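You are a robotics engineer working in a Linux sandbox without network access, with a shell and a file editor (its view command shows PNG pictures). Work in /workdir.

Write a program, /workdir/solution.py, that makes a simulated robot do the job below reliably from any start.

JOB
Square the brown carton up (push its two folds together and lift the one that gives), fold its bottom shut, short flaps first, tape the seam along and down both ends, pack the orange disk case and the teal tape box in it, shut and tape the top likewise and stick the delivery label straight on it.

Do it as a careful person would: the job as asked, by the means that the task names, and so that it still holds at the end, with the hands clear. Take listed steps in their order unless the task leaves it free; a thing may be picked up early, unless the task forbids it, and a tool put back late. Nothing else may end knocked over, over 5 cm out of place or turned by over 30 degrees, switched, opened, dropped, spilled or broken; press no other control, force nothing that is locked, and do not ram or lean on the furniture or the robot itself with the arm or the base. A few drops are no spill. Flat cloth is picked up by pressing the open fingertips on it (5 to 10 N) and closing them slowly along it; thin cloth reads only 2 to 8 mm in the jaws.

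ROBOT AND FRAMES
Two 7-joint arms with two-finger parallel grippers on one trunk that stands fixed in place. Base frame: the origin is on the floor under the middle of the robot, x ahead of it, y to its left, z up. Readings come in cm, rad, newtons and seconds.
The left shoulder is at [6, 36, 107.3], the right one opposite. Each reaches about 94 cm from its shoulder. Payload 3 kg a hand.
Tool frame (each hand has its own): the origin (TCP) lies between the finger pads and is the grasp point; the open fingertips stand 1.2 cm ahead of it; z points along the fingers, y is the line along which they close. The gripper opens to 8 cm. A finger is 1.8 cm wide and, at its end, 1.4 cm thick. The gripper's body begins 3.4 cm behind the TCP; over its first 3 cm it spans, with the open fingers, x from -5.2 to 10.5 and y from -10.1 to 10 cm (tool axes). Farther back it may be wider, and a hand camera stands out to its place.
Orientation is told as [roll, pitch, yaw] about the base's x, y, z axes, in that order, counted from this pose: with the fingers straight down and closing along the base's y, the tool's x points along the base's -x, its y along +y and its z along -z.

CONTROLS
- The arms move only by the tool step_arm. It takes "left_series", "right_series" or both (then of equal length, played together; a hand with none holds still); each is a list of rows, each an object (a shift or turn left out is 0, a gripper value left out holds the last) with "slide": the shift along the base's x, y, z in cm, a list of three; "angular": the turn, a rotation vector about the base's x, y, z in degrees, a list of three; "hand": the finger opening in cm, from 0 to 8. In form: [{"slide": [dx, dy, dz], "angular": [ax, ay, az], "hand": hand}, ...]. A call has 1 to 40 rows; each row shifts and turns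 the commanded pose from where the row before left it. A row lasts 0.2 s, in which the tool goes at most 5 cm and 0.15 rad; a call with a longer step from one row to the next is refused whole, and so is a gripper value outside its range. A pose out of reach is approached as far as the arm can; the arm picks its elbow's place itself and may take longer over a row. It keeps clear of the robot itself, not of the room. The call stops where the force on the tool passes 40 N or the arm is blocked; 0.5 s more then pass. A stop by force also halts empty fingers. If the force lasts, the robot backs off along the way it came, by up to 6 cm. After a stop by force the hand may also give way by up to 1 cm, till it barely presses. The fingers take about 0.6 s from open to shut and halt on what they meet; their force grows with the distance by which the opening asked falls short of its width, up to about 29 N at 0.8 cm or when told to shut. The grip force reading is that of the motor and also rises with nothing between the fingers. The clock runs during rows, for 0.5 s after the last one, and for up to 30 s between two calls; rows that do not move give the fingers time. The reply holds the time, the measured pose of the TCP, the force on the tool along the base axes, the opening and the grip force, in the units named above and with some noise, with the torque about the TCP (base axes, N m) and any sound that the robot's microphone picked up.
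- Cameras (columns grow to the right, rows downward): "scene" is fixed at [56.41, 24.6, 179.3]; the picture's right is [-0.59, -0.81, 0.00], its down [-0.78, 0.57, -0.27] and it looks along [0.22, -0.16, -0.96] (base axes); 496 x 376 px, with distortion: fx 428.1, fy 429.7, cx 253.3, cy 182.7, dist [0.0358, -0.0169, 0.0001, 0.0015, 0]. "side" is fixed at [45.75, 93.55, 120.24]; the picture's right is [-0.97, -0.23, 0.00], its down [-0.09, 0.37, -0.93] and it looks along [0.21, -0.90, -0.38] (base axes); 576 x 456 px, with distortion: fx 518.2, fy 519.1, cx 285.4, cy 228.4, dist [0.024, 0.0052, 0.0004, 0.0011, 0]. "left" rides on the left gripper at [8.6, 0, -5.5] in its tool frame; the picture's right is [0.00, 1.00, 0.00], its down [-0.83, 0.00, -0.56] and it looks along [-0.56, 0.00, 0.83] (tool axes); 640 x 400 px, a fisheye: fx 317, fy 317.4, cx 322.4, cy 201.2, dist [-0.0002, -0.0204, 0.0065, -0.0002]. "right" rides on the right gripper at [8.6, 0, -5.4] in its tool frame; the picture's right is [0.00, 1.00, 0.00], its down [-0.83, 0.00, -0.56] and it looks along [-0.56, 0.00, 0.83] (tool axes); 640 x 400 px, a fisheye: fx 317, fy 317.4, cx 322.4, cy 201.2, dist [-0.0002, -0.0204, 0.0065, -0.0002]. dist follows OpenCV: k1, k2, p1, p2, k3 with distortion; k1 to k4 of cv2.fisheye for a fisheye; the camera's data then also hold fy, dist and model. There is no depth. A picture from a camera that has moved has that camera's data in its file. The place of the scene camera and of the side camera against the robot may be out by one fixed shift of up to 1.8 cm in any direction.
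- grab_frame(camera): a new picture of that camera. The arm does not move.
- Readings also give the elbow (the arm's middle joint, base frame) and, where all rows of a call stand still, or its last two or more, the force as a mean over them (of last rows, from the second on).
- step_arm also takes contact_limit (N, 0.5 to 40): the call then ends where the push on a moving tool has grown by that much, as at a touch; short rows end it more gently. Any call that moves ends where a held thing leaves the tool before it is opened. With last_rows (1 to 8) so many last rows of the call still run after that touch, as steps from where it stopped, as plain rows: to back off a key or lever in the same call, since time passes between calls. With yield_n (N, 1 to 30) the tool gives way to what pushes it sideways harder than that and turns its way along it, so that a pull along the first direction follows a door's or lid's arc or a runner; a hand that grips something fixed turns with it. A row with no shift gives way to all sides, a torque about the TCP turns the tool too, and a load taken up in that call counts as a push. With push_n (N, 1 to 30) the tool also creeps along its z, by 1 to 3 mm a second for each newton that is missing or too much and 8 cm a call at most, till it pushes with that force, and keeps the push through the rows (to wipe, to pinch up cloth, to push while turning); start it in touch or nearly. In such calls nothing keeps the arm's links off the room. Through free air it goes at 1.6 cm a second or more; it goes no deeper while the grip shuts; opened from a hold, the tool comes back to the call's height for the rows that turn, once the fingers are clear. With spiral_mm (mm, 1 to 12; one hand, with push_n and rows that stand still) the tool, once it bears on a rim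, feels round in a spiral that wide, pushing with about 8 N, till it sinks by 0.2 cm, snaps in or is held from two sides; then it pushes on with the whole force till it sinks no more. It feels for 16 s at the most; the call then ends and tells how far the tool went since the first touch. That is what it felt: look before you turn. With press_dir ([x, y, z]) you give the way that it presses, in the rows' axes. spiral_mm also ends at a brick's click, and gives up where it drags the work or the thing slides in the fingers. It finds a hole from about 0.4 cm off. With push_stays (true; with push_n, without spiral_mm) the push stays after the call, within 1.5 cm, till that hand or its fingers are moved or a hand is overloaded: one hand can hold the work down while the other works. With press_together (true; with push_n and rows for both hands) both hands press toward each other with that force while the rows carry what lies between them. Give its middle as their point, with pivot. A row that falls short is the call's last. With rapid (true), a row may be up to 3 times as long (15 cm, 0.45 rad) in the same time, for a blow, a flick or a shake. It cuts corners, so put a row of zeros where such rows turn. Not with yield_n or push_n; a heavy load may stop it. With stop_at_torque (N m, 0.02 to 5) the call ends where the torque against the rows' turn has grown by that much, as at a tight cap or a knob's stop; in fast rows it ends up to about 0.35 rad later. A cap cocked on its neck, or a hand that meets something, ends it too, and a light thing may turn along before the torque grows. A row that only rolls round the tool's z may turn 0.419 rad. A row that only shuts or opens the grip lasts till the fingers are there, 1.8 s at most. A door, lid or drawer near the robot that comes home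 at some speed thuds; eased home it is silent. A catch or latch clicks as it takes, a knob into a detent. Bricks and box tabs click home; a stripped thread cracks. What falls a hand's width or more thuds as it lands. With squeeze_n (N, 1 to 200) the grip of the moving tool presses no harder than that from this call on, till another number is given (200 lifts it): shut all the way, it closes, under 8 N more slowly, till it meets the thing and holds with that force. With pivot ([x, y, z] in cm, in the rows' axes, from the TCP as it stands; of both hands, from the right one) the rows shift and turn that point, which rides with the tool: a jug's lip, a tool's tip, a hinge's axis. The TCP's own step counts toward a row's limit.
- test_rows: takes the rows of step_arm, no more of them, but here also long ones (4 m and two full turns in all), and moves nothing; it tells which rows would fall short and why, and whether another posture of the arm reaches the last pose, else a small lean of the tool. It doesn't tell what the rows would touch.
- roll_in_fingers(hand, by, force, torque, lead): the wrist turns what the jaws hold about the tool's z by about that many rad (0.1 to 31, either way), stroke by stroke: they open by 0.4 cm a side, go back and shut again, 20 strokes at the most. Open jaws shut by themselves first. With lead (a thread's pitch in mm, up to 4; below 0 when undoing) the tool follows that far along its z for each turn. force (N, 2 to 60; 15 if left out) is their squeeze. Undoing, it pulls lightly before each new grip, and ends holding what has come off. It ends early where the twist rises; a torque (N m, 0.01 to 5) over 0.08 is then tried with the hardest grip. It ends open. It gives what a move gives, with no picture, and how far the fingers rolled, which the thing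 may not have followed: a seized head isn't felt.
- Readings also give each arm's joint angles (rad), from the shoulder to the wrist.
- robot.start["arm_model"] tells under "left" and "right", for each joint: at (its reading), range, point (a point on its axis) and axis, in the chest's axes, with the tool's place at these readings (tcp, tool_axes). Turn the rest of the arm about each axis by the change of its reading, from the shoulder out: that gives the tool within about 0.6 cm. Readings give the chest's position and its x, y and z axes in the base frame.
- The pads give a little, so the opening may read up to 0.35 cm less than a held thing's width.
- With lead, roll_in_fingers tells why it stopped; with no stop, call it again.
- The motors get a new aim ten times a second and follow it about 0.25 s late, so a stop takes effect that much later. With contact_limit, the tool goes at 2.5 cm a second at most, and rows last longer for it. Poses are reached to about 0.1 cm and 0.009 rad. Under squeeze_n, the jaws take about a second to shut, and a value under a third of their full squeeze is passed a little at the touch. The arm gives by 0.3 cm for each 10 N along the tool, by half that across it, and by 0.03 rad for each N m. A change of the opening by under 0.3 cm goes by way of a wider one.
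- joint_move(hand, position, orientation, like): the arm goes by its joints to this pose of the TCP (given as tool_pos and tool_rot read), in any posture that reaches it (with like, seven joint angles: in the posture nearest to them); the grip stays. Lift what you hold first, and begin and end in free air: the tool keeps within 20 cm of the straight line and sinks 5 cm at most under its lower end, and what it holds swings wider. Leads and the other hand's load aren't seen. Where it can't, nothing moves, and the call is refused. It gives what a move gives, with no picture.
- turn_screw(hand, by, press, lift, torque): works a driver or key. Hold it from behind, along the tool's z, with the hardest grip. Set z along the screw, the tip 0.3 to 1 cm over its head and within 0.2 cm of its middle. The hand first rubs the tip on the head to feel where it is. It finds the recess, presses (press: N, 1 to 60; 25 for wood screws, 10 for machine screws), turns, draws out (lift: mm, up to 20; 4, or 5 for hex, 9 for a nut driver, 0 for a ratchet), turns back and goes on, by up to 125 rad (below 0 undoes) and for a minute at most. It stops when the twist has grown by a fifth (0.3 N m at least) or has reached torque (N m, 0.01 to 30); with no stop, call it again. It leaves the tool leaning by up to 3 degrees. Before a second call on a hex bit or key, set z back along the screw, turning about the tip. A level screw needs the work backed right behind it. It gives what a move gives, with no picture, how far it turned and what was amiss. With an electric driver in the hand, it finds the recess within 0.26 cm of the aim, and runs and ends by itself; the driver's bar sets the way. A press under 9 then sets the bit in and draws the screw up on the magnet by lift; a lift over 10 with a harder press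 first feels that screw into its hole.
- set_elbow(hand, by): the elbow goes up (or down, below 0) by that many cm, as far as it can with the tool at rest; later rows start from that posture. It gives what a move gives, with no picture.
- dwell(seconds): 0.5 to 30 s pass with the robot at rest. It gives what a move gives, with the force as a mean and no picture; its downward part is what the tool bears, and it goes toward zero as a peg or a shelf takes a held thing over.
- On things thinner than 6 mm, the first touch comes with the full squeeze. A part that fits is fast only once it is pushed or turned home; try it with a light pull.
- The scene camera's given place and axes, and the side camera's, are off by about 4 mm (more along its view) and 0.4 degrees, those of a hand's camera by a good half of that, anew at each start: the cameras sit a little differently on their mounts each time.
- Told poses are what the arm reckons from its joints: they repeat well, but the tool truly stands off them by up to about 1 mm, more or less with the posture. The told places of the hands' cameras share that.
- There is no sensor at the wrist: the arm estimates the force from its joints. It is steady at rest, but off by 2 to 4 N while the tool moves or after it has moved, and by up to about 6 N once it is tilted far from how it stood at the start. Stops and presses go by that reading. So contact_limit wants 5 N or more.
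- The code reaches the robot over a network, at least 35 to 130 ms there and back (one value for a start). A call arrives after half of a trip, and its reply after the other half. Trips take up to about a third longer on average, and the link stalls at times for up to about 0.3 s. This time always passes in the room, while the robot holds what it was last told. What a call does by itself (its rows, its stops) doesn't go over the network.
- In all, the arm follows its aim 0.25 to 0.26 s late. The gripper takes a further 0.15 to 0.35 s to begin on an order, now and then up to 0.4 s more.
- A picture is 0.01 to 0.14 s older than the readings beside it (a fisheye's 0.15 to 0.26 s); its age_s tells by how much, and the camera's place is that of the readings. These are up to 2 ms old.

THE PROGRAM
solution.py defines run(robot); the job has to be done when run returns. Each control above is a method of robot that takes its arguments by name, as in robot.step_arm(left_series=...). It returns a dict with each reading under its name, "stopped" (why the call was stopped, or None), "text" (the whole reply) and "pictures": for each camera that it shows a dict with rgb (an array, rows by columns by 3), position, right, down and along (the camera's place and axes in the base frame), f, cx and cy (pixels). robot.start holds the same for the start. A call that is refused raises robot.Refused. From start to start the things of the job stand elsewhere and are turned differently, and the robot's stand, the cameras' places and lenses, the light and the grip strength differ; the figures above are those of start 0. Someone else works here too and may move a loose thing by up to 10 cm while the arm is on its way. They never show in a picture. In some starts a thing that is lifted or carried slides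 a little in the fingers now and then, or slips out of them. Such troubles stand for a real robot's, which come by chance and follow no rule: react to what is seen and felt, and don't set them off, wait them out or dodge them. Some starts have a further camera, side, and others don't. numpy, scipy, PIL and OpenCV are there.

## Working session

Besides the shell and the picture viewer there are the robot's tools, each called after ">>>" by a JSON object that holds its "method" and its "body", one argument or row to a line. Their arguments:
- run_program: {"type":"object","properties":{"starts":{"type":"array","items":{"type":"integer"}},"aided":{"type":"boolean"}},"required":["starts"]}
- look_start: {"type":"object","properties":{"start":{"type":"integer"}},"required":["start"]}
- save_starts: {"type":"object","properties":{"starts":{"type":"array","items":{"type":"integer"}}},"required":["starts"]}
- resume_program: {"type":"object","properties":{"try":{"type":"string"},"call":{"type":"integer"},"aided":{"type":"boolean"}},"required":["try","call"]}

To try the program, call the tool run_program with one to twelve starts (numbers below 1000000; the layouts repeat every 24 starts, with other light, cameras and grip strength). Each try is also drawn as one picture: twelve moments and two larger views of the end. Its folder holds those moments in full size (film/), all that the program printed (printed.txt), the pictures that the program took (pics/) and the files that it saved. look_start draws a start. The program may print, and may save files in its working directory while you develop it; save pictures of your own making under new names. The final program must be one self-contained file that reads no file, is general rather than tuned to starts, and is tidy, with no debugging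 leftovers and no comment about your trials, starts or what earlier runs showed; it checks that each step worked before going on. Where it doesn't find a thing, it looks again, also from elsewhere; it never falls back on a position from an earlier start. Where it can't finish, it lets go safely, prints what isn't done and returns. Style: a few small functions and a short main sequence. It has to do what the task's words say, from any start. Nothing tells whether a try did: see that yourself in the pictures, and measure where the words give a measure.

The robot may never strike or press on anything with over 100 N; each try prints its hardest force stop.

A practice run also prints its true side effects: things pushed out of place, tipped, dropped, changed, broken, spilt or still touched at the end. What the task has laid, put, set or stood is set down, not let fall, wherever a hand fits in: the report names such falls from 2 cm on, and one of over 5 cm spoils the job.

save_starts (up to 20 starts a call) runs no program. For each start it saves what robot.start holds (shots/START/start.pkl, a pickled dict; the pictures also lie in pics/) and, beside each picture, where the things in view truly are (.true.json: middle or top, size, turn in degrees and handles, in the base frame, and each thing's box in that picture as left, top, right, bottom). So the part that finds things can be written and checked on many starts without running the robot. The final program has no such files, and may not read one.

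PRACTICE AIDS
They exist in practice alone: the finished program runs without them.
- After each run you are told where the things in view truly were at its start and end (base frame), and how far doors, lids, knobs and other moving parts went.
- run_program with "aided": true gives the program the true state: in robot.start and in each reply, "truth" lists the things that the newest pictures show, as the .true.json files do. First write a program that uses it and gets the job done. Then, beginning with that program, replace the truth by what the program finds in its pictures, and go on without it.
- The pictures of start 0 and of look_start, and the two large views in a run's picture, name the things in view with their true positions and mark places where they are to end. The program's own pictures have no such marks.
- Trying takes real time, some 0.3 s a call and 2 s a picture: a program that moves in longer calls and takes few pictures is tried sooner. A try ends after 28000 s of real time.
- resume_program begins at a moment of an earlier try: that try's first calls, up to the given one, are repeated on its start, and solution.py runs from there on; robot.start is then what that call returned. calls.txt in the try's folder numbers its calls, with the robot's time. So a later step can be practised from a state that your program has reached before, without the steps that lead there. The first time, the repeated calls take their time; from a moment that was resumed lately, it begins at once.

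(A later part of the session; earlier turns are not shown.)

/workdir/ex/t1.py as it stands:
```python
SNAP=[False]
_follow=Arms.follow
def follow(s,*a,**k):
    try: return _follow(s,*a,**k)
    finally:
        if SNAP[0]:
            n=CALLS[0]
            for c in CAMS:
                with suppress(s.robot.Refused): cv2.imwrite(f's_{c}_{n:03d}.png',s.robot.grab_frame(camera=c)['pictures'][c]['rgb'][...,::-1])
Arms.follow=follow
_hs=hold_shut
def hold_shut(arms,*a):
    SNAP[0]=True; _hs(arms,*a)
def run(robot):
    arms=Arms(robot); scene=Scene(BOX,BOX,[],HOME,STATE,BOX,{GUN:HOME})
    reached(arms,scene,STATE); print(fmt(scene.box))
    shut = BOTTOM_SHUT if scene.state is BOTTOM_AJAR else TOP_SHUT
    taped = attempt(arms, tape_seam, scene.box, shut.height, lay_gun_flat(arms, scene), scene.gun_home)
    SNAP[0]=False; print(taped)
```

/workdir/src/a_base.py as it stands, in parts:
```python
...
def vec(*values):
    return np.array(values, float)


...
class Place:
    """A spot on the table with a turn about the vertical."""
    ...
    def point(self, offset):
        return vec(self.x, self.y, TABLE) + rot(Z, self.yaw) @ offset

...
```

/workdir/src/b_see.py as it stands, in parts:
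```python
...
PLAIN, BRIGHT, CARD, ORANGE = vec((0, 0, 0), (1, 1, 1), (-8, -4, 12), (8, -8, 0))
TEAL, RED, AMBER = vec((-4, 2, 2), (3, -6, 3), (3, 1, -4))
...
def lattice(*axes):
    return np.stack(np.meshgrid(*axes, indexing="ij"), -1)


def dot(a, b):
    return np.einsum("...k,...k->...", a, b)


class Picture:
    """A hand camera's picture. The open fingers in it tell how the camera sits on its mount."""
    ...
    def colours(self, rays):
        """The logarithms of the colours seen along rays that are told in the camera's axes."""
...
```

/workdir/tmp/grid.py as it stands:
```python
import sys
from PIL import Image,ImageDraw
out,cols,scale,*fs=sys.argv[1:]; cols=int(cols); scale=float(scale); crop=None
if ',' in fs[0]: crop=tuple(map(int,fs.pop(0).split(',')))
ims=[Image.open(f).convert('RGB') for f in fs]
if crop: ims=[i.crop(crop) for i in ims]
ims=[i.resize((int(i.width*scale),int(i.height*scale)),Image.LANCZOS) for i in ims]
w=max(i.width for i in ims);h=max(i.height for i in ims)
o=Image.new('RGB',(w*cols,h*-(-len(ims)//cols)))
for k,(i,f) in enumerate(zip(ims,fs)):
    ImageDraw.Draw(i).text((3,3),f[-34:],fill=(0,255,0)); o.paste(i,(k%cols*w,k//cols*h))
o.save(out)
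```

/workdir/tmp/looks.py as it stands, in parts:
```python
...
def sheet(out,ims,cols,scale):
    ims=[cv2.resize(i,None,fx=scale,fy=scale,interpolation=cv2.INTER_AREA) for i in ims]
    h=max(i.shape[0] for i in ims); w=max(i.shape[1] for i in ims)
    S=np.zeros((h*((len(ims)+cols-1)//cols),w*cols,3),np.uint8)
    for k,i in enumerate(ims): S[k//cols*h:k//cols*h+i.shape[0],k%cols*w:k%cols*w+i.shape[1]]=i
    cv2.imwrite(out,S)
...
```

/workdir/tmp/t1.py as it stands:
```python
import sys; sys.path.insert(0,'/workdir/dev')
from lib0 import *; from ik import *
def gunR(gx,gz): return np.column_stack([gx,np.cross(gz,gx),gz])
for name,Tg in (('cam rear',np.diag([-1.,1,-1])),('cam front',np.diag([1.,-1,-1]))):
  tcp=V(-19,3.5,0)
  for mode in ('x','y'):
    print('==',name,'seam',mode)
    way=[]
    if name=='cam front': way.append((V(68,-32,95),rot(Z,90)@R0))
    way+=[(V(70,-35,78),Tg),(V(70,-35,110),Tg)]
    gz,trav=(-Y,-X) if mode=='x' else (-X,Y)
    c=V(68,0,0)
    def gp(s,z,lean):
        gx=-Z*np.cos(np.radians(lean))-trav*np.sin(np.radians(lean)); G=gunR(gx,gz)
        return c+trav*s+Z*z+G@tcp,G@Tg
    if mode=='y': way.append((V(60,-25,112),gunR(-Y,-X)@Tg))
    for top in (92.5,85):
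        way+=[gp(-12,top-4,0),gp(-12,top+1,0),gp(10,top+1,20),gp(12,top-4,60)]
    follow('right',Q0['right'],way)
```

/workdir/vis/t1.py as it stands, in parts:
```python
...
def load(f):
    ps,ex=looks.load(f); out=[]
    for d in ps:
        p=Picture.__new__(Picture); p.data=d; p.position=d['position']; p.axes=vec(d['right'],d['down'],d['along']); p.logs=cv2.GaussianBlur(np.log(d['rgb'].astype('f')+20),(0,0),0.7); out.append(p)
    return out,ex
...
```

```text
truly, at the end (base frame, cm): brown carton middle [65.4, -14.6, 80.0], turned -177.0 degrees; orange disk case middle [64.7, -5.9, 77.0], turned -177.0 degrees; brown carton inside top [65.0, -6.9, 75.8], turned -177.0 degrees; teal tape box middle [64.7, -6.0, 79.9], turned -177.0 degrees; delivery label middle [64.3, -3.4, 85.0], turned -88.0 degrees; brown carton back top flap middle [64.2, -3.1, 84.8], turned to 90.3 degrees (shut 90.0, open 0.0); brown carton front top flap middle [65.2, -10.8, 84.8], turned to 90.5 degrees (shut 90.0, open 0.0); brown carton right top flap middle [57.8, -7.1, 84.1], turned to 95.4 degrees (shut 90.0, open 0.0); brown carton back wall middle [64.0, 0.7, 80.0], turned to 92.6 degrees (shut 90.0, open 0.0); brown carton right wall middle [54.0, -7.4, 80.0], turned to 87.4 degrees (shut 90.0, open 0.0); brown carton left top flap middle [71.6, -6.8, 83.6], turned to 102.4 degrees (shut 90.0, open 0.0); brown carton right bottom flap middle [57.8, -7.1, 75.8], turned to 94.2 degrees (shut 90.0, open 0.0); brown carton back bottom flap middle [64.2, -3.1, 75.2], turned to 90.0 degrees (shut 90.0, open 0.0); brown carton front bottom flap middle [65.2, -10.8, 75.2], turned to 90.0 degrees (shut 90.0, open 0.0); brown carton left wall middle [75.4, -6.4, 80.0], turned to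 87.4 degrees (shut 90.0, open 0.0); brown carton left bottom flap middle [71.6, -6.8, 75.8], turned to 92.9 degrees (shut 90.0, open 0.0)
truly, parts that move: brown carton back bottom flap turns from 90 (shut) to 0 (open) degrees: 0 at the start, 0 to 90.5 on the way, 90 at the end; brown carton right bottom flap turns from 90 (shut) to 0 (open) degrees: -0 at the start, -0 to 164.5 on the way, 94.2 at the end; brown carton back wall turns from 90 (shut) to 0 (open) degrees: 178 at the start, 45 to 178 on the way, 92.6 at the end; brown carton right wall turns from 90 (shut) to 0 (open) degrees: 2 at the start, 2 to 135 on the way, 87.4 at the end; brown carton front bottom flap turns from 90 (shut) to 0 (open) degrees: 0 at the start, -2 to 90.5 on the way, 90 at the end; brown carton left bottom flap turns from 90 (shut) to 0 (open) degrees: 0 at the start, 0 to 164.5 on the way, 92.9 at the end; brown carton back top flap turns from 90 (shut) to 0 (open) degrees: 0 at the start, -98.6 to 90.5 on the way, 90.3 at the end; brown carton left wall turns from 90 (shut) to 0 (open) degrees: 2 at the start, 2 to 135 on the way, 87.4 at the end

start 78: the program ran to its end; ended at 893 s after 396 calls; force stops 0; side effects: none; picture: runs/076_start78/film.png
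truly, at the start (base frame, cm): brown carton middle [63.7, -25.6, 75.2], turned -90.0 degrees; orange disk case middle [63.6, -2.3, 76.7], turned -152.0 degrees; brown carton inside top [59.5, -25.6, 82.8], turned -90.0 degrees; teal tape box middle [78.0, 4.1, 76.2], turned -118.0 degrees; delivery label middle [89.6, -5.3, 82.5], turned -70.0 degrees; brown carton back bottom flap middle [55.2, -40.7, 76.1], turned to 0.0 degrees (shut 90.0, open 0.0); brown carton right bottom flap middle [55.6, -43.7, 75.4], turned to -0.0 degrees (shut 90.0, open 0.0); brown carton front bottom flap middle [55.1, -25.7, 75.2], turned to 0.0 degrees (shut 90.0, open 0.0); brown carton back wall middle [63.8, -40.6, 76.1], turned to 178.0 degrees (shut 90.0, open 0.0); brown carton left bottom flap middle [55.4, -22.7, 75.8], turned to 0.0 degrees (shut 90.0, open 0.0); brown carton right wall middle [63.9, -43.6, 75.4], turned to 2.0 degrees (shut 90.0, open 0.0); brown carton left wall middle [63.7, -22.6, 75.8], turned to 2.0 degrees (shut 90.0, open 0.0); brown carton back top flap middle [72.5, -40.5, 76.1], turned to 0.0 degrees (shut 90.0, open 0.0); brown carton right top flap middle [72.1, -43.5, 75.4], turned to -0.0 degrees (shut 90.0, open 0.0); brown carton front top flap middle [72.4, -25.5, 75.2], turned to 0.0 degrees (shut 90.0, open 0.0); brown carton left top flap middle [71.9, -22.5, 75.8], turned to 0.0 degrees (shut 90.0, open 0.0)
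truly, at the end (base frame, cm): brown carton middle [65.0, -14.0, 80.0], turned -179.0 degrees; orange disk case middle [64.6, -5.4, 77.1], turned 1.0 degrees; brown carton inside top [64.9, -6.4, 75.8], turned -179.0 degrees; teal tape box middle [64.5, -5.5, 80.0], turned 179.0 degrees; delivery label middle [89.6, -5.3, 82.5], turned -70.0 degrees; red tape gun middle [83.9, -59.8, 77.9], turned 8.0 degrees; carton leaflet middle [110.6, -38.6, 88.3], turned -96.0 degrees; brown carton back top flap middle [64.2, -1.6, 87.3], turned to 50.1 degrees (shut 90.0, open 0.0); yellow t-shirt middle [73.3, 48.0, 78.0], its own corners (two of the hem, then the upper outer ends) [[65.6, 50.1, 75.2], [72.2, 45.1, 75.5], [72.1, 39.4, 75.1], [67.8, 56.9, 75.1]], the middle of its top edge [83.2, 45.5, 75.9], 18% lying open; brown carton back wall middle [64.1, 1.3, 80.0], turned to 92.5 degrees (shut 90.0, open 0.0)
truly, parts that move: brown carton back bottom flap turns from 90 (shut) to 0 (open) degrees: 0 at the start, 0 to 90.5 on the way, 90 at the end; brown carton right bottom flap turns from 90 (shut) to 0 (open) degrees: -0 at the start, -0 to 165.3 on the way, 95 at the end; brown carton front bottom flap turns from 90 (shut) to 0 (open) degrees: 0 at the start, -2 to 90.5 on the way, 90.1 at the end; brown carton back wall turns from 90 (shut) to 0 (open) degrees: 178 at the start, 45 to 178 on the way, 92.5 at the end; brown carton left bottom flap turns from 90 (shut) to 0 (open) degrees: 0 at the start, 0 to 163.4 on the way, 93.5 at the end; brown carton right wall turns from 90 (shut) to 0 (open) degrees: 2 at the start, 2 to 135 on the way, 87.5 at the end; brown carton left wall turns from 90 (shut) to 0 (open) degrees: 2 at the start, 2 to 135 on the way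, 87.5 at the end; brown carton back top flap turns from 90 (shut) to 0 (open) degrees: 0 at the start, -99.2 to 90.5 on the way, 50.1 at the end
put_in: stopped in row 8 (left hand): the held thing left the tool; the commanded pose is now the measured one
tape_seam: stopped in row 1 (right hand): the held thing left the tool; the commanded pose is now the measured one
tape_seam: the tape did not catch
Stopped: stopped in row 1 (right hand): the held thing left the tool; the commanded pose is now the measured one. Not done: tape the top, stick the label on.

start 79: the program ran to its end; ended at 926 s after 436 calls; force stops 0; side effects: none; picture: runs/076_start79/film.png
truly, at the start (base frame, cm): brown carton middle [74.8, -3.1, 75.2], turned -101.0 degrees; orange disk case middle [80.4, 36.3, 76.7], turned 29.0 degrees; brown carton inside top [70.7, -2.3, 82.8], turned -101.0 degrees; teal tape box middle [67.7, 19.4, 76.2], turned -76.0 degrees; delivery label middle [92.5, 28.5, 82.5], turned -81.0 degrees; brown carton back bottom flap middle [63.4, -16.1, 76.1], turned to 0.0 degrees (shut 90.0, open 0.0); brown carton right bottom flap middle [63.2, -19.1, 75.4], turned to -0.0 degrees (shut 90.0, open 0.0); brown carton front bottom flap middle [66.4, -1.4, 75.2], turned to 0.0 degrees (shut 90.0, open 0.0); brown carton left bottom flap middle [67.4, 1.5, 75.8], turned to 0.0 degrees (shut 90.0, open 0.0); brown carton back wall middle [71.9, -17.8, 76.1], turned to 178.0 degrees (shut 90.0, open 0.0); brown carton left wall middle [75.4, -0.2, 75.8], turned to 2.0 degrees (shut 90.0, open 0.0); brown carton back top flap middle [80.3, -19.5, 76.1], turned to 0.0 degrees (shut 90.0, open 0.0); brown carton front top flap middle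 [83.3, -4.8, 75.2], turned to 0.0 degrees (shut 90.0, open 0.0); brown carton left top flap middle [83.5, -1.8, 75.8], turned to 0.0 degrees (shut 90.0, open 0.0)
truly, at the end (base frame, cm): brown carton middle [66.9, -11.4, 80.0], turned 175.0 degrees; orange disk case middle [67.2, -2.8, 77.2], turned 174.0 degrees; brown carton inside top [67.6, -3.8, 75.8], turned 175.0 degrees; teal tape box middle [67.2, -2.9, 80.1], turned 175.0 degrees; delivery label middle [67.5, -0.1, 85.0], turned -95.0 degrees; brown carton back top flap middle [67.2, 0.1, 84.8], turned to 90.3 degrees (shut 90.0, open 0.0); brown carton front top flap middle [67.2, -7.6, 84.8], turned to 90.5 degrees (shut 90.0, open 0.0); brown carton right top flap middle [60.4, -3.0, 84.2], turned to 93.9 degrees (shut 90.0, open 0.0); brown carton back wall middle [67.5, 3.9, 80.0], turned to 92.6 degrees (shut 90.0, open 0.0); brown carton right wall middle [56.6, -2.9, 80.0], turned to 87.4 degrees (shut 90.0, open 0.0); brown carton left top flap middle [74.2, -4.5, 83.6], turned to 102.4 degrees (shut 90.0, open 0.0); brown carton right bottom flap middle [60.4, -3.0, 75.9], turned to 94.7 degrees (shut 90.0, open 0.0); brown carton back bottom flap middle [67.2, 0.1, 75.2], turned to 90.0 degrees (shut 90.0, open 0.0); brown carton front bottom flap middle [67.2, -7.6, 75.2], turned to 90.0 degrees (shut 90.0, open 0.0); brown carton left wall middle [77.9, -4.6, 80.0], turned to 87.4 degrees (shut 90.0, open 0.0); brown carton left bottom flap middle [74.1, -4.5, 75.5], turned to 89.7 degrees (shut 90.0, open 0.0)
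truly, parts that move: brown carton back bottom flap turns from 90 (shut) to 0 (open) degrees: 0 at the start, 0 to 90.5 on the way, 90 at the end; brown carton right bottom flap turns from 90 (shut) to 0 (open) degrees: -0 at the start, -0 to 165.9 on the way, 94.7 at the end; brown carton front bottom flap turns from 90 (shut) to 0 (open) degrees: 0 at the start, -2 to 90.5 on the way, 90 at the end; brown carton left bottom flap turns from 90 (shut) to 0 (open) degrees: 0 at the start, 0 to 164.1 on the way, 89.7 at the end; brown carton back wall turns from 90 (shut) to 0 (open) degrees: 178 at the start, 45 to 178 on the way, 92.6 at the end; brown carton left wall turns from 90 (shut) to 0 (open) degrees: 2 at the start, 2 to 135 on the way, 87.4 at the end; brown carton back top flap turns from 90 (shut) to 0 (open) degrees: 0 at the start, -97.4 to 90.4 on the way, 90.3 at the end; brown carton front top flap turns from 90 (shut) to 0 (open) degrees: 0 at the start, -98.7 to 90.6 on the way, 90.5 at the end
slide: the fingertips met nothing
put_in: stopped in row 13 (left hand): the held thing left the tool; the commanded pose is now the measured one

start 80: the program ran to its end; ended at 918 s after 440 calls; force stops 0; side effects: none; picture: runs/076_start80/film.png
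truly, at the start (base frame, cm): brown carton middle [74.1, -16.2, 75.2], turned -81.0 degrees; orange disk case middle [61.3, 18.7, 76.7], turned 106.0 degrees; brown carton inside top [69.9, -16.8, 82.8], turned -81.0 degrees; teal tape box middle [73.9, 11.1, 76.2], turned 3.0 degrees; delivery label middle [89.8, 8.0, 82.5], turned -88.0 degrees; brown carton back bottom flap middle [67.8, -32.3, 76.1], turned to 0.0 degrees (shut 90.0, open 0.0); brown carton front bottom flap middle [65.5, -17.5, 75.2], turned to 0.0 degrees (shut 90.0, open 0.0); brown carton left bottom flap middle [65.5, -14.4, 75.8], turned to 0.0 degrees (shut 90.0, open 0.0); brown carton right bottom flap middle [68.7, -35.2, 75.4], turned to -0.0 degrees (shut 90.0, open 0.0); brown carton back wall middle [76.4, -31.0, 76.1], turned to 178.0 degrees (shut 90.0, open 0.0); brown carton left wall middle [73.6, -13.2, 75.8], turned to 2.0 degrees (shut 90.0, open 0.0); red tape gun middle [71.4, -48.9, 77.9], turned -6.0 degrees; brown carton left top flap middle [81.8, -11.9, 75.8], turned to 0.0 degrees (shut 90.0, open 0.0); brown carton back top flap middle [84.9, -29.7, 76.1], turned to 0.0 degrees (shut 90.0, open 0.0); brown carton front top flap middle [82.6, -14.8, 75.2], turned to 0.0 degrees (shut 90.0, open 0.0)
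truly, at the end (base frame, cm): brown carton middle [66.6, -14.8, 80.0], turned -178.0 degrees; orange disk case middle [65.9, -6.2, 77.1], turned 1.0 degrees; brown carton inside top [66.3, -7.2, 75.8], turned -178.0 degrees; teal tape box middle [60.1, 23.6, 76.2], turned -87.0 degrees; delivery label middle [65.9, -3.7, 85.0], turned -88.0 degrees; brown carton back top flap middle [65.5, -3.3, 84.8], turned to 90.5 degrees (shut 90.0, open 0.0); brown carton front top flap middle [66.5, -11.0, 84.8], turned to 90.3 degrees (shut 90.0, open 0.0); brown carton right top flap middle [59.0, -7.3, 83.6], turned to 102.4 degrees (shut 90.0, open 0.0); brown carton back wall middle [65.4, 0.5, 80.0], turned to 92.6 degrees (shut 90.0, open 0.0); brown carton right wall middle [55.3, -7.6, 80.0], turned to 87.4 degrees (shut 90.0, open 0.0); brown carton left top flap middle [72.9, -7.1, 84.2], turned to 93.7 degrees (shut 90.0, open 0.0); brown carton right bottom flap middle [59.1, -7.3, 75.8], turned to 93.9 degrees (shut 90.0, open 0.0); brown carton back bottom flap middle [65.5, -3.3, 75.2], turned to 90.0 degrees (shut 90.0, open 0.0); brown carton front bottom flap middle [66.5, -11.0, 75.2], turned to 90.0 degrees (shut 90.0, open 0.0); brown carton left wall middle [76.7, -6.8, 80.0], turned to 87.4 degrees (shut 90.0, open 0.0); brown carton left bottom flap middle [72.9, -7.1, 75.6], turned to 90.0 degrees (shut 90.0, open 0.0)
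truly, parts that move: brown carton back bottom flap turns from 90 (shut) to 0 (open) degrees: 0 at the start, 0 to 90.5 on the way, 90 at the end; brown carton front bottom flap turns from 90 (shut) to 0 (open) degrees: 0 at the start, -2 to 90.5 on the way, 90 at the end; brown carton left bottom flap turns from 90 (shut) to 0 (open) degrees: 0 at the start, 0 to 166.3 on the way, 90 at the end; brown carton right bottom flap turns from 90 (shut) to 0 (open) degrees: -0 at the start, -0 to 164.8 on the way, 93.9 at the end; brown carton back wall turns from 90 (shut) to 0 (open) degrees: 178 at the start, 45 to 178 on the way, 92.6 at the end; brown carton left wall turns from 90 (shut) to 0 (open) degrees: 2 at the start, 2 to 135 on the way, 87.4 at the end; brown carton left top flap turns from 90 (shut) to 0 (open) degrees: 0 at the start, -48.8 to 158.3 on the way, 93.7 at the end; brown carton back top flap turns from 90 (shut) to 0 (open) degrees: 0 at the start, -97.5 to 90.6 on the way, 90.5 at the end
slide: the fingertips met nothing
put_in: stopped in row 12 (left hand): the held thing left the tool; the commanded pose is now the measured one
put_in: stopped in row 7 (left hand): the held thing left the tool; the commanded pose is now the measured one

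start 81: the program ran to its end; ended at 884 s after 385 calls; force stops 0; side effects: none; picture: runs/076_start81/film.png
truly, at the start (base frame, cm): brown carton middle [69.2, -6.5, 75.2], turned -62.0 degrees; orange disk case middle [70.4, 31.3, 76.7], turned -46.0 degrees; brown carton inside top [65.5, -8.5, 82.8], turned -62.0 degrees; teal tape box middle [61.7, 11.4, 76.2], turned 82.0 degrees; delivery label middle [84.6, 27.5, 82.5], turned -107.0 degrees; brown carton left bottom flap middle [60.5, -7.7, 75.8], turned to 0.0 degrees (shut 90.0, open 0.0); brown carton front bottom flap middle [61.6, -10.5, 75.2], turned to 0.0 degrees (shut 90.0, open 0.0); brown carton back bottom flap middle [68.6, -23.8, 76.1], turned to 0.0 degrees (shut 90.0, open 0.0); brown carton left wall middle [67.8, -3.9, 75.8], turned to 2.0 degrees (shut 90.0, open 0.0); brown carton right bottom flap middle [70.3, -26.3, 75.4], turned to -0.0 degrees (shut 90.0, open 0.0); brown carton back wall middle [76.2, -19.8, 76.1], turned to 178.0 degrees (shut 90.0, open 0.0); brown carton left top flap middle [75.1, 0.0, 75.8], turned to 0.0 degrees (shut 90.0, open 0.0); brown carton front top flap middle [76.9, -2.5, 75.2], turned to 0.0 degrees (shut 90.0, open 0.0); brown carton back top flap middle [83.8, -15.8, 76.1], turned to 0.0 degrees (shut 90.0, open 0.0); label feeder middle [87.1, 26.8, 78.7], turned -107.0 degrees; red tape gun middle [74.9, -38.2, 77.9], turned 14.0 degrees
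truly, at the end (base frame, cm): brown carton middle [65.4, -14.7, 80.0], turned -180.0 degrees; orange disk case middle [65.1, -6.1, 77.0], turned -180.0 degrees; brown carton inside top [65.4, -7.0, 75.8], turned -180.0 degrees; teal tape box middle [65.1, -6.1, 79.9], turned 1.0 degrees; delivery label middle [65.0, -3.2, 85.0], turned -90.0 degrees; brown carton back top flap middle [64.7, -3.1, 84.8], turned to 90.4 degrees (shut 90.0, open 0.0); brown carton front top flap middle [65.4, -10.9, 84.8], turned to 90.4 degrees (shut 90.0, open 0.0); brown carton right top flap middle [58.1, -6.9, 83.9], turned to 97.4 degrees (shut 90.0, open 0.0); brown carton back wall middle [64.7, 0.7, 80.0], turned to 92.6 degrees (shut 90.0, open 0.0); brown carton right wall middle [54.4, -7.1, 80.0], turned to 87.4 degrees (shut 90.0, open 0.0); brown carton left top flap middle [72.0, -7.1, 83.8], turned to 99.5 degrees (shut 90.0, open 0.0); brown carton right bottom flap middle [58.2, -6.9, 75.9], turned to 94.8 degrees (shut 90.0, open 0.0); brown carton back bottom flap middle [64.7, -3.2, 75.2], turned to 90.0 degrees (shut 90.0, open 0.0); brown carton front bottom flap middle [65.4, -10.9, 75.2], turned to 90.0 degrees (shut 90.0, open 0.0); brown carton left wall middle [75.7, -6.9, 80.0], turned to 87.4 degrees (shut 90.0, open 0.0); brown carton left bottom flap middle [71.9, -7.1, 75.5], turned to 89.7 degrees (shut 90.0, open 0.0)
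truly, parts that move: brown carton left bottom flap turns from 90 (shut) to 0 (open) degrees: 0 at the start, 0 to 164.6 on the way, 89.7 at the end; brown carton front bottom flap turns from 90 (shut) to 0 (open) degrees: 0 at the start, -2.1 to 90.5 on the way, 90 at the end; brown carton back bottom flap turns from 90 (shut) to 0 (open) degrees: 0 at the start, 0 to 90.5 on the way, 90 at the end; brown carton left wall turns from 90 (shut) to 0 (open) degrees: 2 at the start, 2 to 135 on the way, 87.4 at the end; brown carton right bottom flap turns from 90 (shut) to 0 (open) degrees: -0 at the start, -0 to 165.6 on the way, 94.8 at the end; brown carton back wall turns from 90 (shut) to 0 (open) degrees: 178 at the start, 45 to 178 on the way, 92.6 at the end; brown carton left top flap turns from 90 (shut) to 0 (open) degrees: 0 at the start, -49 to 167.9 on the way, 99.5 at the end; brown carton front top flap turns from 90 (shut) to 0 (open) degrees: 0 at the start, -97.6 to 90.6 on the way, 90.4 at the end

start 82: the program ran to its end; ended at 864 s after 394 calls; force stops 0; side effects: none; picture: runs/076_start82/film.png
truly, at the start (base frame, cm): brown carton middle [63.9, -12.0, 75.2], turned -91.0 degrees; orange disk case middle [75.8, 10.1, 76.7], turned -53.0 degrees; brown carton inside top [59.7, -11.9, 82.8], turned -91.0 degrees; teal tape box middle [63.5, 20.0, 76.2], turned 64.0 degrees; delivery label middle [90.0, 5.5, 82.5], turned -104.0 degrees; brown carton back bottom flap middle [54.9, -26.8, 76.1], turned to 0.0 degrees (shut 90.0, open 0.0); brown carton right bottom flap middle [55.2, -29.8, 75.4], turned to -0.0 degrees (shut 90.0, open 0.0); brown carton back wall middle [63.5, -27.0, 76.1], turned to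 178.0 degrees (shut 90.0, open 0.0); brown carton right wall middle [63.5, -30.0, 75.4], turned to 2.0 degrees (shut 90.0, open 0.0); brown carton front bottom flap middle [55.2, -11.8, 75.2], turned to 0.0 degrees (shut 90.0, open 0.0); brown carton left bottom flap middle [55.7, -8.8, 75.8], turned to 0.0 degrees (shut 90.0, open 0.0); brown carton back top flap middle [72.2, -27.2, 76.1], turned to 0.0 degrees (shut 90.0, open 0.0); brown carton left wall middle [63.9, -9.0, 75.8], turned to 2.0 degrees (shut 90.0, open 0.0); brown carton right top flap middle [71.7, -30.2, 75.4], turned to -0.0 degrees (shut 90.0, open 0.0); brown carton left top flap middle [72.2, -9.1, 75.8], turned to 0.0 degrees (shut 90.0, open 0.0); brown carton front top flap middle [72.5, -12.2, 75.2], turned to 0.0 degrees (shut 90.0, open 0.0)
truly, at the end (base frame, cm): brown carton middle [65.4, -14.6, 80.0], turned -180.0 degrees; orange disk case middle [65.1, -6.0, 77.1], turned -179.0 degrees; brown carton inside top [65.4, -6.9, 75.8], turned -180.0 degrees; teal tape box middle [65.1, -6.0, 79.9], turned 1.0 degrees; delivery label middle [65.7, -3.2, 85.0], turned -90.0 degrees; brown carton back top flap middle [64.7, -3.1, 84.8], turned to 90.4 degrees (shut 90.0, open 0.0); brown carton front top flap middle [65.4, -10.8, 84.8], turned to 90.4 degrees (shut 90.0, open 0.0); brown carton right top flap middle [58.2, -6.8, 83.9], turned to 97.9 degrees (shut 90.0, open 0.0); brown carton back wall middle [64.7, 0.7, 80.0], turned to 92.6 degrees (shut 90.0, open 0.0); brown carton right wall middle [54.4, -7.0, 80.0], turned to 87.4 degrees (shut 90.0, open 0.0); brown carton left top flap middle [72.0, -7.0, 83.9], turned to 97.9 degrees (shut 90.0, open 0.0); brown carton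 right bottom flap middle [58.2, -6.8, 75.8], turned to 93.9 degrees (shut 90.0, open 0.0); brown carton back bottom flap middle [64.7, -3.1, 75.2], turned to 90.0 degrees (shut 90.0, open 0.0); brown carton front bottom flap middle [65.4, -10.8, 75.2], turned to 90.0 degrees (shut 90.0, open 0.0); brown carton left wall middle [75.8, -6.8, 80.0], turned to 87.4 degrees (shut 90.0, open 0.0); brown carton left bottom flap middle [71.9, -7.0, 75.6], turned to 89.9 degrees (shut 90.0, open 0.0)
truly, parts that move: brown carton back bottom flap turns from 90 (shut) to 0 (open) degrees: 0 at the start, 0 to 90.5 on the way, 90 at the end; brown carton right bottom flap turns from 90 (shut) to 0 (open) degrees: -0 at the start, -0 to 164.3 on the way, 93.9 at the end; brown carton back wall turns from 90 (shut) to 0 (open) degrees: 178 at the start, 45 to 178 on the way, 92.6 at the end; brown carton right wall turns from 90 (shut) to 0 (open) degrees: 2 at the start, 2 to 135 on the way, 87.4 at the end; brown carton front bottom flap turns from 90 (shut) to 0 (open) degrees: 0 at the start, -2.1 to 90.5 on the way, 90 at the end; brown carton left bottom flap turns from 90 (shut) to 0 (open) degrees: 0 at the start, 0 to 164.6 on the way, 89.9 at the end; brown carton back top flap turns from 90 (shut) to 0 (open) degrees: 0 at the start, -99 to 90.5 on the way, 90.4 at the end; brown carton left wall turns from 90 (shut) to 0 (open) degrees: 2 at the start, 2 to 135 on the way, 87.4 at the end

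start 83: the program ran to its end; ended at 880 s after 386 calls; force stops 0; side effects: none; picture: runs/076_start83/film.png
truly, at the start (base frame, cm): brown carton middle [67.2, -17.0, 75.2], turned -81.0 degrees; orange disk case middle [62.8, 19.8, 76.7], turned 4.0 degrees; brown carton inside top [63.0, -17.6, 82.8], turned -81.0 degrees; teal tape box middle [61.0, 3.1, 76.2], turned -39.0 degrees; delivery label middle [82.2, 13.2, 82.5], turned -64.0 degrees; brown carton front bottom flap middle [58.7, -18.3, 75.2], turned to 0.0 degrees (shut 90.0, open 0.0); brown carton left bottom flap middle [58.6, -15.2, 75.8], turned to 0.0 degrees (shut 90.0, open 0.0); brown carton back bottom flap middle [60.9, -33.1, 76.1], turned to 0.0 degrees (shut 90.0, open 0.0); brown carton right bottom flap middle [61.8, -36.0, 75.4], turned to -0.0 degrees (shut 90.0, open 0.0); brown carton left wall middle [66.8, -14.0, 75.8], turned to 2.0 degrees (shut 90.0, open 0.0); brown carton back wall middle [69.5, -31.8, 76.1], turned to 178.0 degrees (shut 90.0, open 0.0); label feeder middle [84.5, 14.3, 78.7], turned -64.0 degrees; brown carton right wall middle [69.9, -34.8, 75.4], turned to 2.0 degrees (shut 90.0, open 0.0); brown carton left top flap middle [74.9, -12.8, 75.8], turned to 0.0 degrees (shut 90.0, open 0.0); brown carton front top flap middle [75.7, -15.7, 75.2], turned to 0.0 degrees (shut 90.0, open 0.0); brown carton back top flap middle [78.0, -30.5, 76.1], turned to 0.0 degrees (shut 90.0, open 0.0)
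truly, at the end (base frame, cm): brown carton middle [63.9, -17.2, 80.0], turned -179.0 degrees; orange disk case middle [63.5, -8.7, 77.2], turned -180.0 degrees; brown carton inside top [63.8, -9.6, 75.8], turned -179.0 degrees; teal tape box middle [63.4, -8.5, 80.1], turned -179.0 degrees; delivery label middle [63.6, -6.1, 85.0], turned -89.0 degrees; brown carton back top flap middle [63.1, -5.7, 84.8], turned to 90.3 degrees (shut 90.0, open 0.0); brown carton front top flap middle [63.9, -13.4, 84.8], turned to 90.5 degrees (shut 90.0, open 0.0); brown carton right top flap middle [56.6, -9.5, 84.1], turned to 94.6 degrees (shut 90.0, open 0.0); brown carton back wall middle [63.1, -1.9, 80.0], turned to 92.6 degrees (shut 90.0, open 0.0); brown carton right wall middle [52.8, -9.7, 80.0], turned to 87.4 degrees (shut 90.0, open 0.0); brown carton left top flap middle [70.5, -9.6, 83.7], turned to 101.5 degrees (shut 90.0, open 0.0); brown carton right bottom flap middle [56.6, -9.5, 75.9], turned to 95.3 degrees (shut 90.0, open 0.0); brown carton back bottom flap middle [63.1, -5.7, 75.2], turned to 90.0 degrees (shut 90.0, open 0.0); brown carton front bottom flap middle [63.9, -13.4, 75.2], turned to 90.0 degrees (shut 90.0, open 0.0); brown carton left wall middle [74.2, -9.4, 80.0], turned to 87.4 degrees (shut 90.0, open 0.0); brown carton left bottom flap middle [70.4, -9.6, 75.5], turned to 89.7 degrees (shut 90.0, open 0.0)
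truly, parts that move: brown carton front bottom flap turns from 90 (shut) to 0 (open) degrees: 0 at the start, -2 to 90.5 on the way, 90 at the end; brown carton left bottom flap turns from 90 (shut) to 0 (open) degrees: 0 at the start, 0 to 164.5 on the way, 89.7 at the end; brown carton back bottom flap turns from 90 (shut) to 0 (open) degrees: 0 at the start, 0 to 90.5 on the way, 90 at the end; brown carton right bottom flap turns from 90 (shut) to 0 (open) degrees: -0 at the start, -0 to 166.1 on the way, 95.3 at the end; brown carton left wall turns from 90 (shut) to 0 (open) degrees: 2 at the start, 2 to 134.9 on the way, 87.4 at the end; brown carton back wall turns from 90 (shut) to 0 (open) degrees: 178 at the start, 45.1 to 178 on the way, 92.6 at the end; brown carton right wall turns from 90 (shut) to 0 (open) degrees: 2 at the start, 2 to 134.9 on the way, 87.4 at the end; brown carton left top flap turns from 90 (shut) to 0 (open) degrees: 0 at the start, -51.2 to 170.4 on the way, 101.5 at the end
```

```bash
cd /workdir && R=runs/076_start; ls ${R}80/pics | grep png | tr '\n' ' ' | sed 's/.png//g' | cut -c400-; echo; ls ${R}76/pics | grep png | tail -5 | tr '\n' ' '; ls ${R}73/pics | grep png | tail -5| tr '\n' ' '; ls ${R}78/pics | grep png | tail -12| tr '\n' ' '; tail -32 ${R}78/calls.txt | tr '\n' ';' | sed 's/ s step_arm//g'; python3 tmp/grid.py tmp/o.png 3 0.8 ${R}76/film/11_*.png ${R}73/film/11_*.png ${R}78/film/11_*.png
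```

```text
39_right 243_left 248_left 252_left 256_left 260_left 269_left 270_right 274_left 278_left 282_left 286_left 296_left 300_left 304_left 315_left 316_right 320_left 325_left 329_left 333_left 341_left 342_right 346_left 354_left 355_right 364_left 365_right 369_right 372_right 375_right 414_right 417_right 420_left 421_right 425_left 430_right 436_left 440_left 482_left 483_right 487_left 488_right 

439_right.png 442_left.png 443_right.png 448_right.png 451_right.png 350_left.png 351_right.png 356_left.png 359_left.png 360_right.png 377_left.png 378_right.png 386_left.png 387_right.png 391_right.png 394_right.png 398_right.png 425_right.png 428_right.png 432_right.png 435_right.png 438_right.png 365 830.1;366 832.3;367 833.4;368 836.0;369 842.2;370 843.8;371 846.2;372 847.5;373 849.9;374 852.5;375 855.1;376 856.2 s dwell;377 856.4 s grab_frame;378 858.9;379 860.0 s dwell;380 860.2 s grab_frame;381 866.4;382 868.8;383 870.0 s dwell;384 870.1 s grab_frame;385 872.8;386 873.9 s dwell;387 874.0 s grab_frame;388 881.0;389 882.1 s dwell;390 882.3 s grab_frame;391 885.3;392 886.8;393 888.4;394 889.2;395 891.9;396 892.9;
```

View /workdir/tmp/o.png

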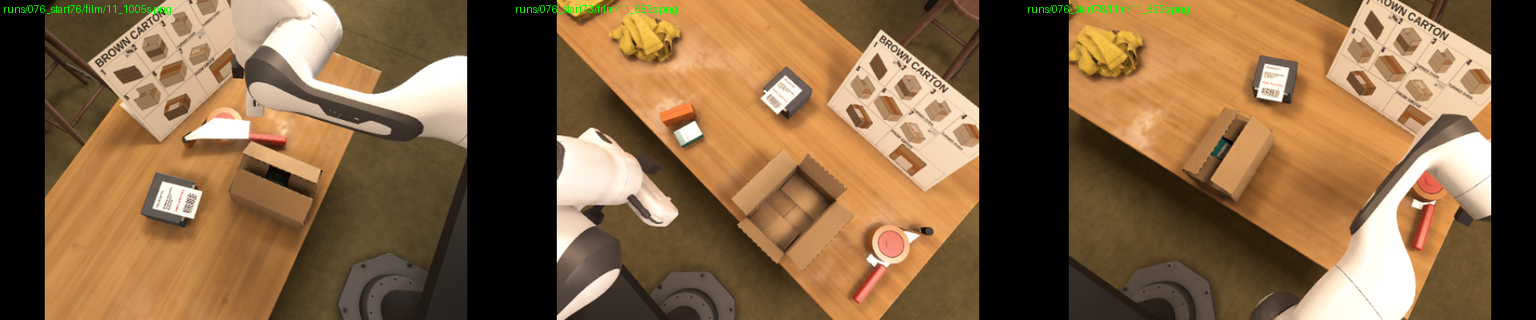

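```bash
cd /workdir && ls runs/*/look*_IN.pkl | wc -l; cat > vis/inside.py <<'E'
import sys,json; sys.path+=['/workdir/vis']
from t1 import *
from PIL import Image
def lp(f):
    d=json.load(open(f+'.json')); d['rgb']=np.array(Image.open(f+'.png'))[...,:3]
    p=Picture.__new__(Picture); p.data=d; p.position=vec(*d['position']); p.axes=vec(d['right'],d['down'],d['along']); p.logs=cv2.GaussianBlur(np.log(d['rgb'].astype('f')+20),(0,0),0.7); return p
ims=[]
for r in sorted(glob.glob('/workdir/runs/076_start*')+glob.glob('/workdir/runs/063_start*')):
    out=[]
    for f in sorted(glob.glob(r+'/pics/*_left.json'))[1:]:
        d=json.load(open(f))
        if abs(d['position'][2]-103.25)<.4 and abs(d['right'][1]-1)<.01 and d['position'][1]<8:
            p=lp(f[:-5]); box=Place(p.position[0]+13.7,p.position[1])
            g=lattice(np.arange(-9,9,.25),np.arange(-6,6,.25),3)[:,:,0]
            c=p.colours((g+box.point(0*Z)-p.position)@p.axes.T); e=c-np.median(c,(0,1))
            out.append('%s o%.1f t%.1f'%(f.split('/')[-1][:3],*[np.percentile(dot(e,k),98) for k in (ORANGE,TEAL)]))
            if r[-2:] in('80','79','78'): ims.append(cv2.resize(np.clip((np.exp(c)-20)*1.3,0,255).astype('u1')[::-1,::-1,::-1],None,fx=2.5,fy=2.5))
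    print(r[-11:],' | '.join(out))
looks.sheet('tmp/o.png',ims,10,1)
E
python3 vis/inside.py
```

```text
141
063_start60 197 o1.2 t0.3 | 262 o3.0 t2.0 | 291 o4.6 t3.7
063_start61 228 o1.3 t0.4 | 293 o2.7 t2.0 | 321 o4.1 t3.7
063_start62 
063_start63 197 o1.3 t0.4 | 262 o2.7 t2.2 | 300 o4.4 t3.6
063_start64 208 o1.3 t0.5 | 272 o2.9 t2.0 | 301 o4.6 t3.7
063_start65 
063_start66 256 o1.3 t0.2 | 320 o3.0 t2.1 | 358 o4.8 t3.4
063_start67 263 o2.9 t1.9 | 291 o4.8 t3.4
063_start68 273 o2.9 t2.1 | 300 o2.7 t2.2 | 342 o4.1 t3.6
063_start69 196 o1.2 t0.4 | 261 o2.8 t2.2 | 299 o4.5 t3.7
063_start70 195 o1.3 t0.3 | 260 o2.9 t2.2 | 298 o4.3 t3.8
063_start71 210 o1.3 t0.4 | 275 o3.0 t2.2 | 313 o4.3 t3.6
076_start72 198 o1.3 t0.4 | 263 o2.8 t2.0 | 301 o4.2 t3.8
076_start73 256 o1.4 t0.4 | 318 o0.5 t0.2
076_start74 262 o2.8 t2.1 | 290 o4.3 t3.7
076_start75 213 o1.2 t0.2 | 277 o2.9 t2.2 | 306 o4.1 t3.8
076_start76 263 o2.9 t2.0 | 301 o4.8 t3.6
076_start77 212 o1.3 t0.4 | 276 o3.1 t2.3 | 305 o4.7 t3.6
076_start78 212 o1.1 t0.5 | 276 o3.0 t2.1 | 302 o2.9 t2.2 | 331 o4.0 t3.8
076_start79 212 o1.5 t0.3 | 276 o2.6 t2.2 | 303 o2.7 t2.1 | 345 o4.2 t3.6
076_start80 212 o1.3 t0.2 | 274 o0.5 t0.2 | 320 o2.9 t2.4 | 346 o2.9 t2.4
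076_start81 198 o1.2 t0.3 | 263 o2.8 t2.1 | 291 o4.3 t3.7
076_start82 197 o1.2 t0.3 | 262 o2.8 t2.0 | 300 o4.2 t3.7
076_start83 200 o1.3 t0.3 | 265 o2.7 t2.1 | 293 o4.2 t3.6
```

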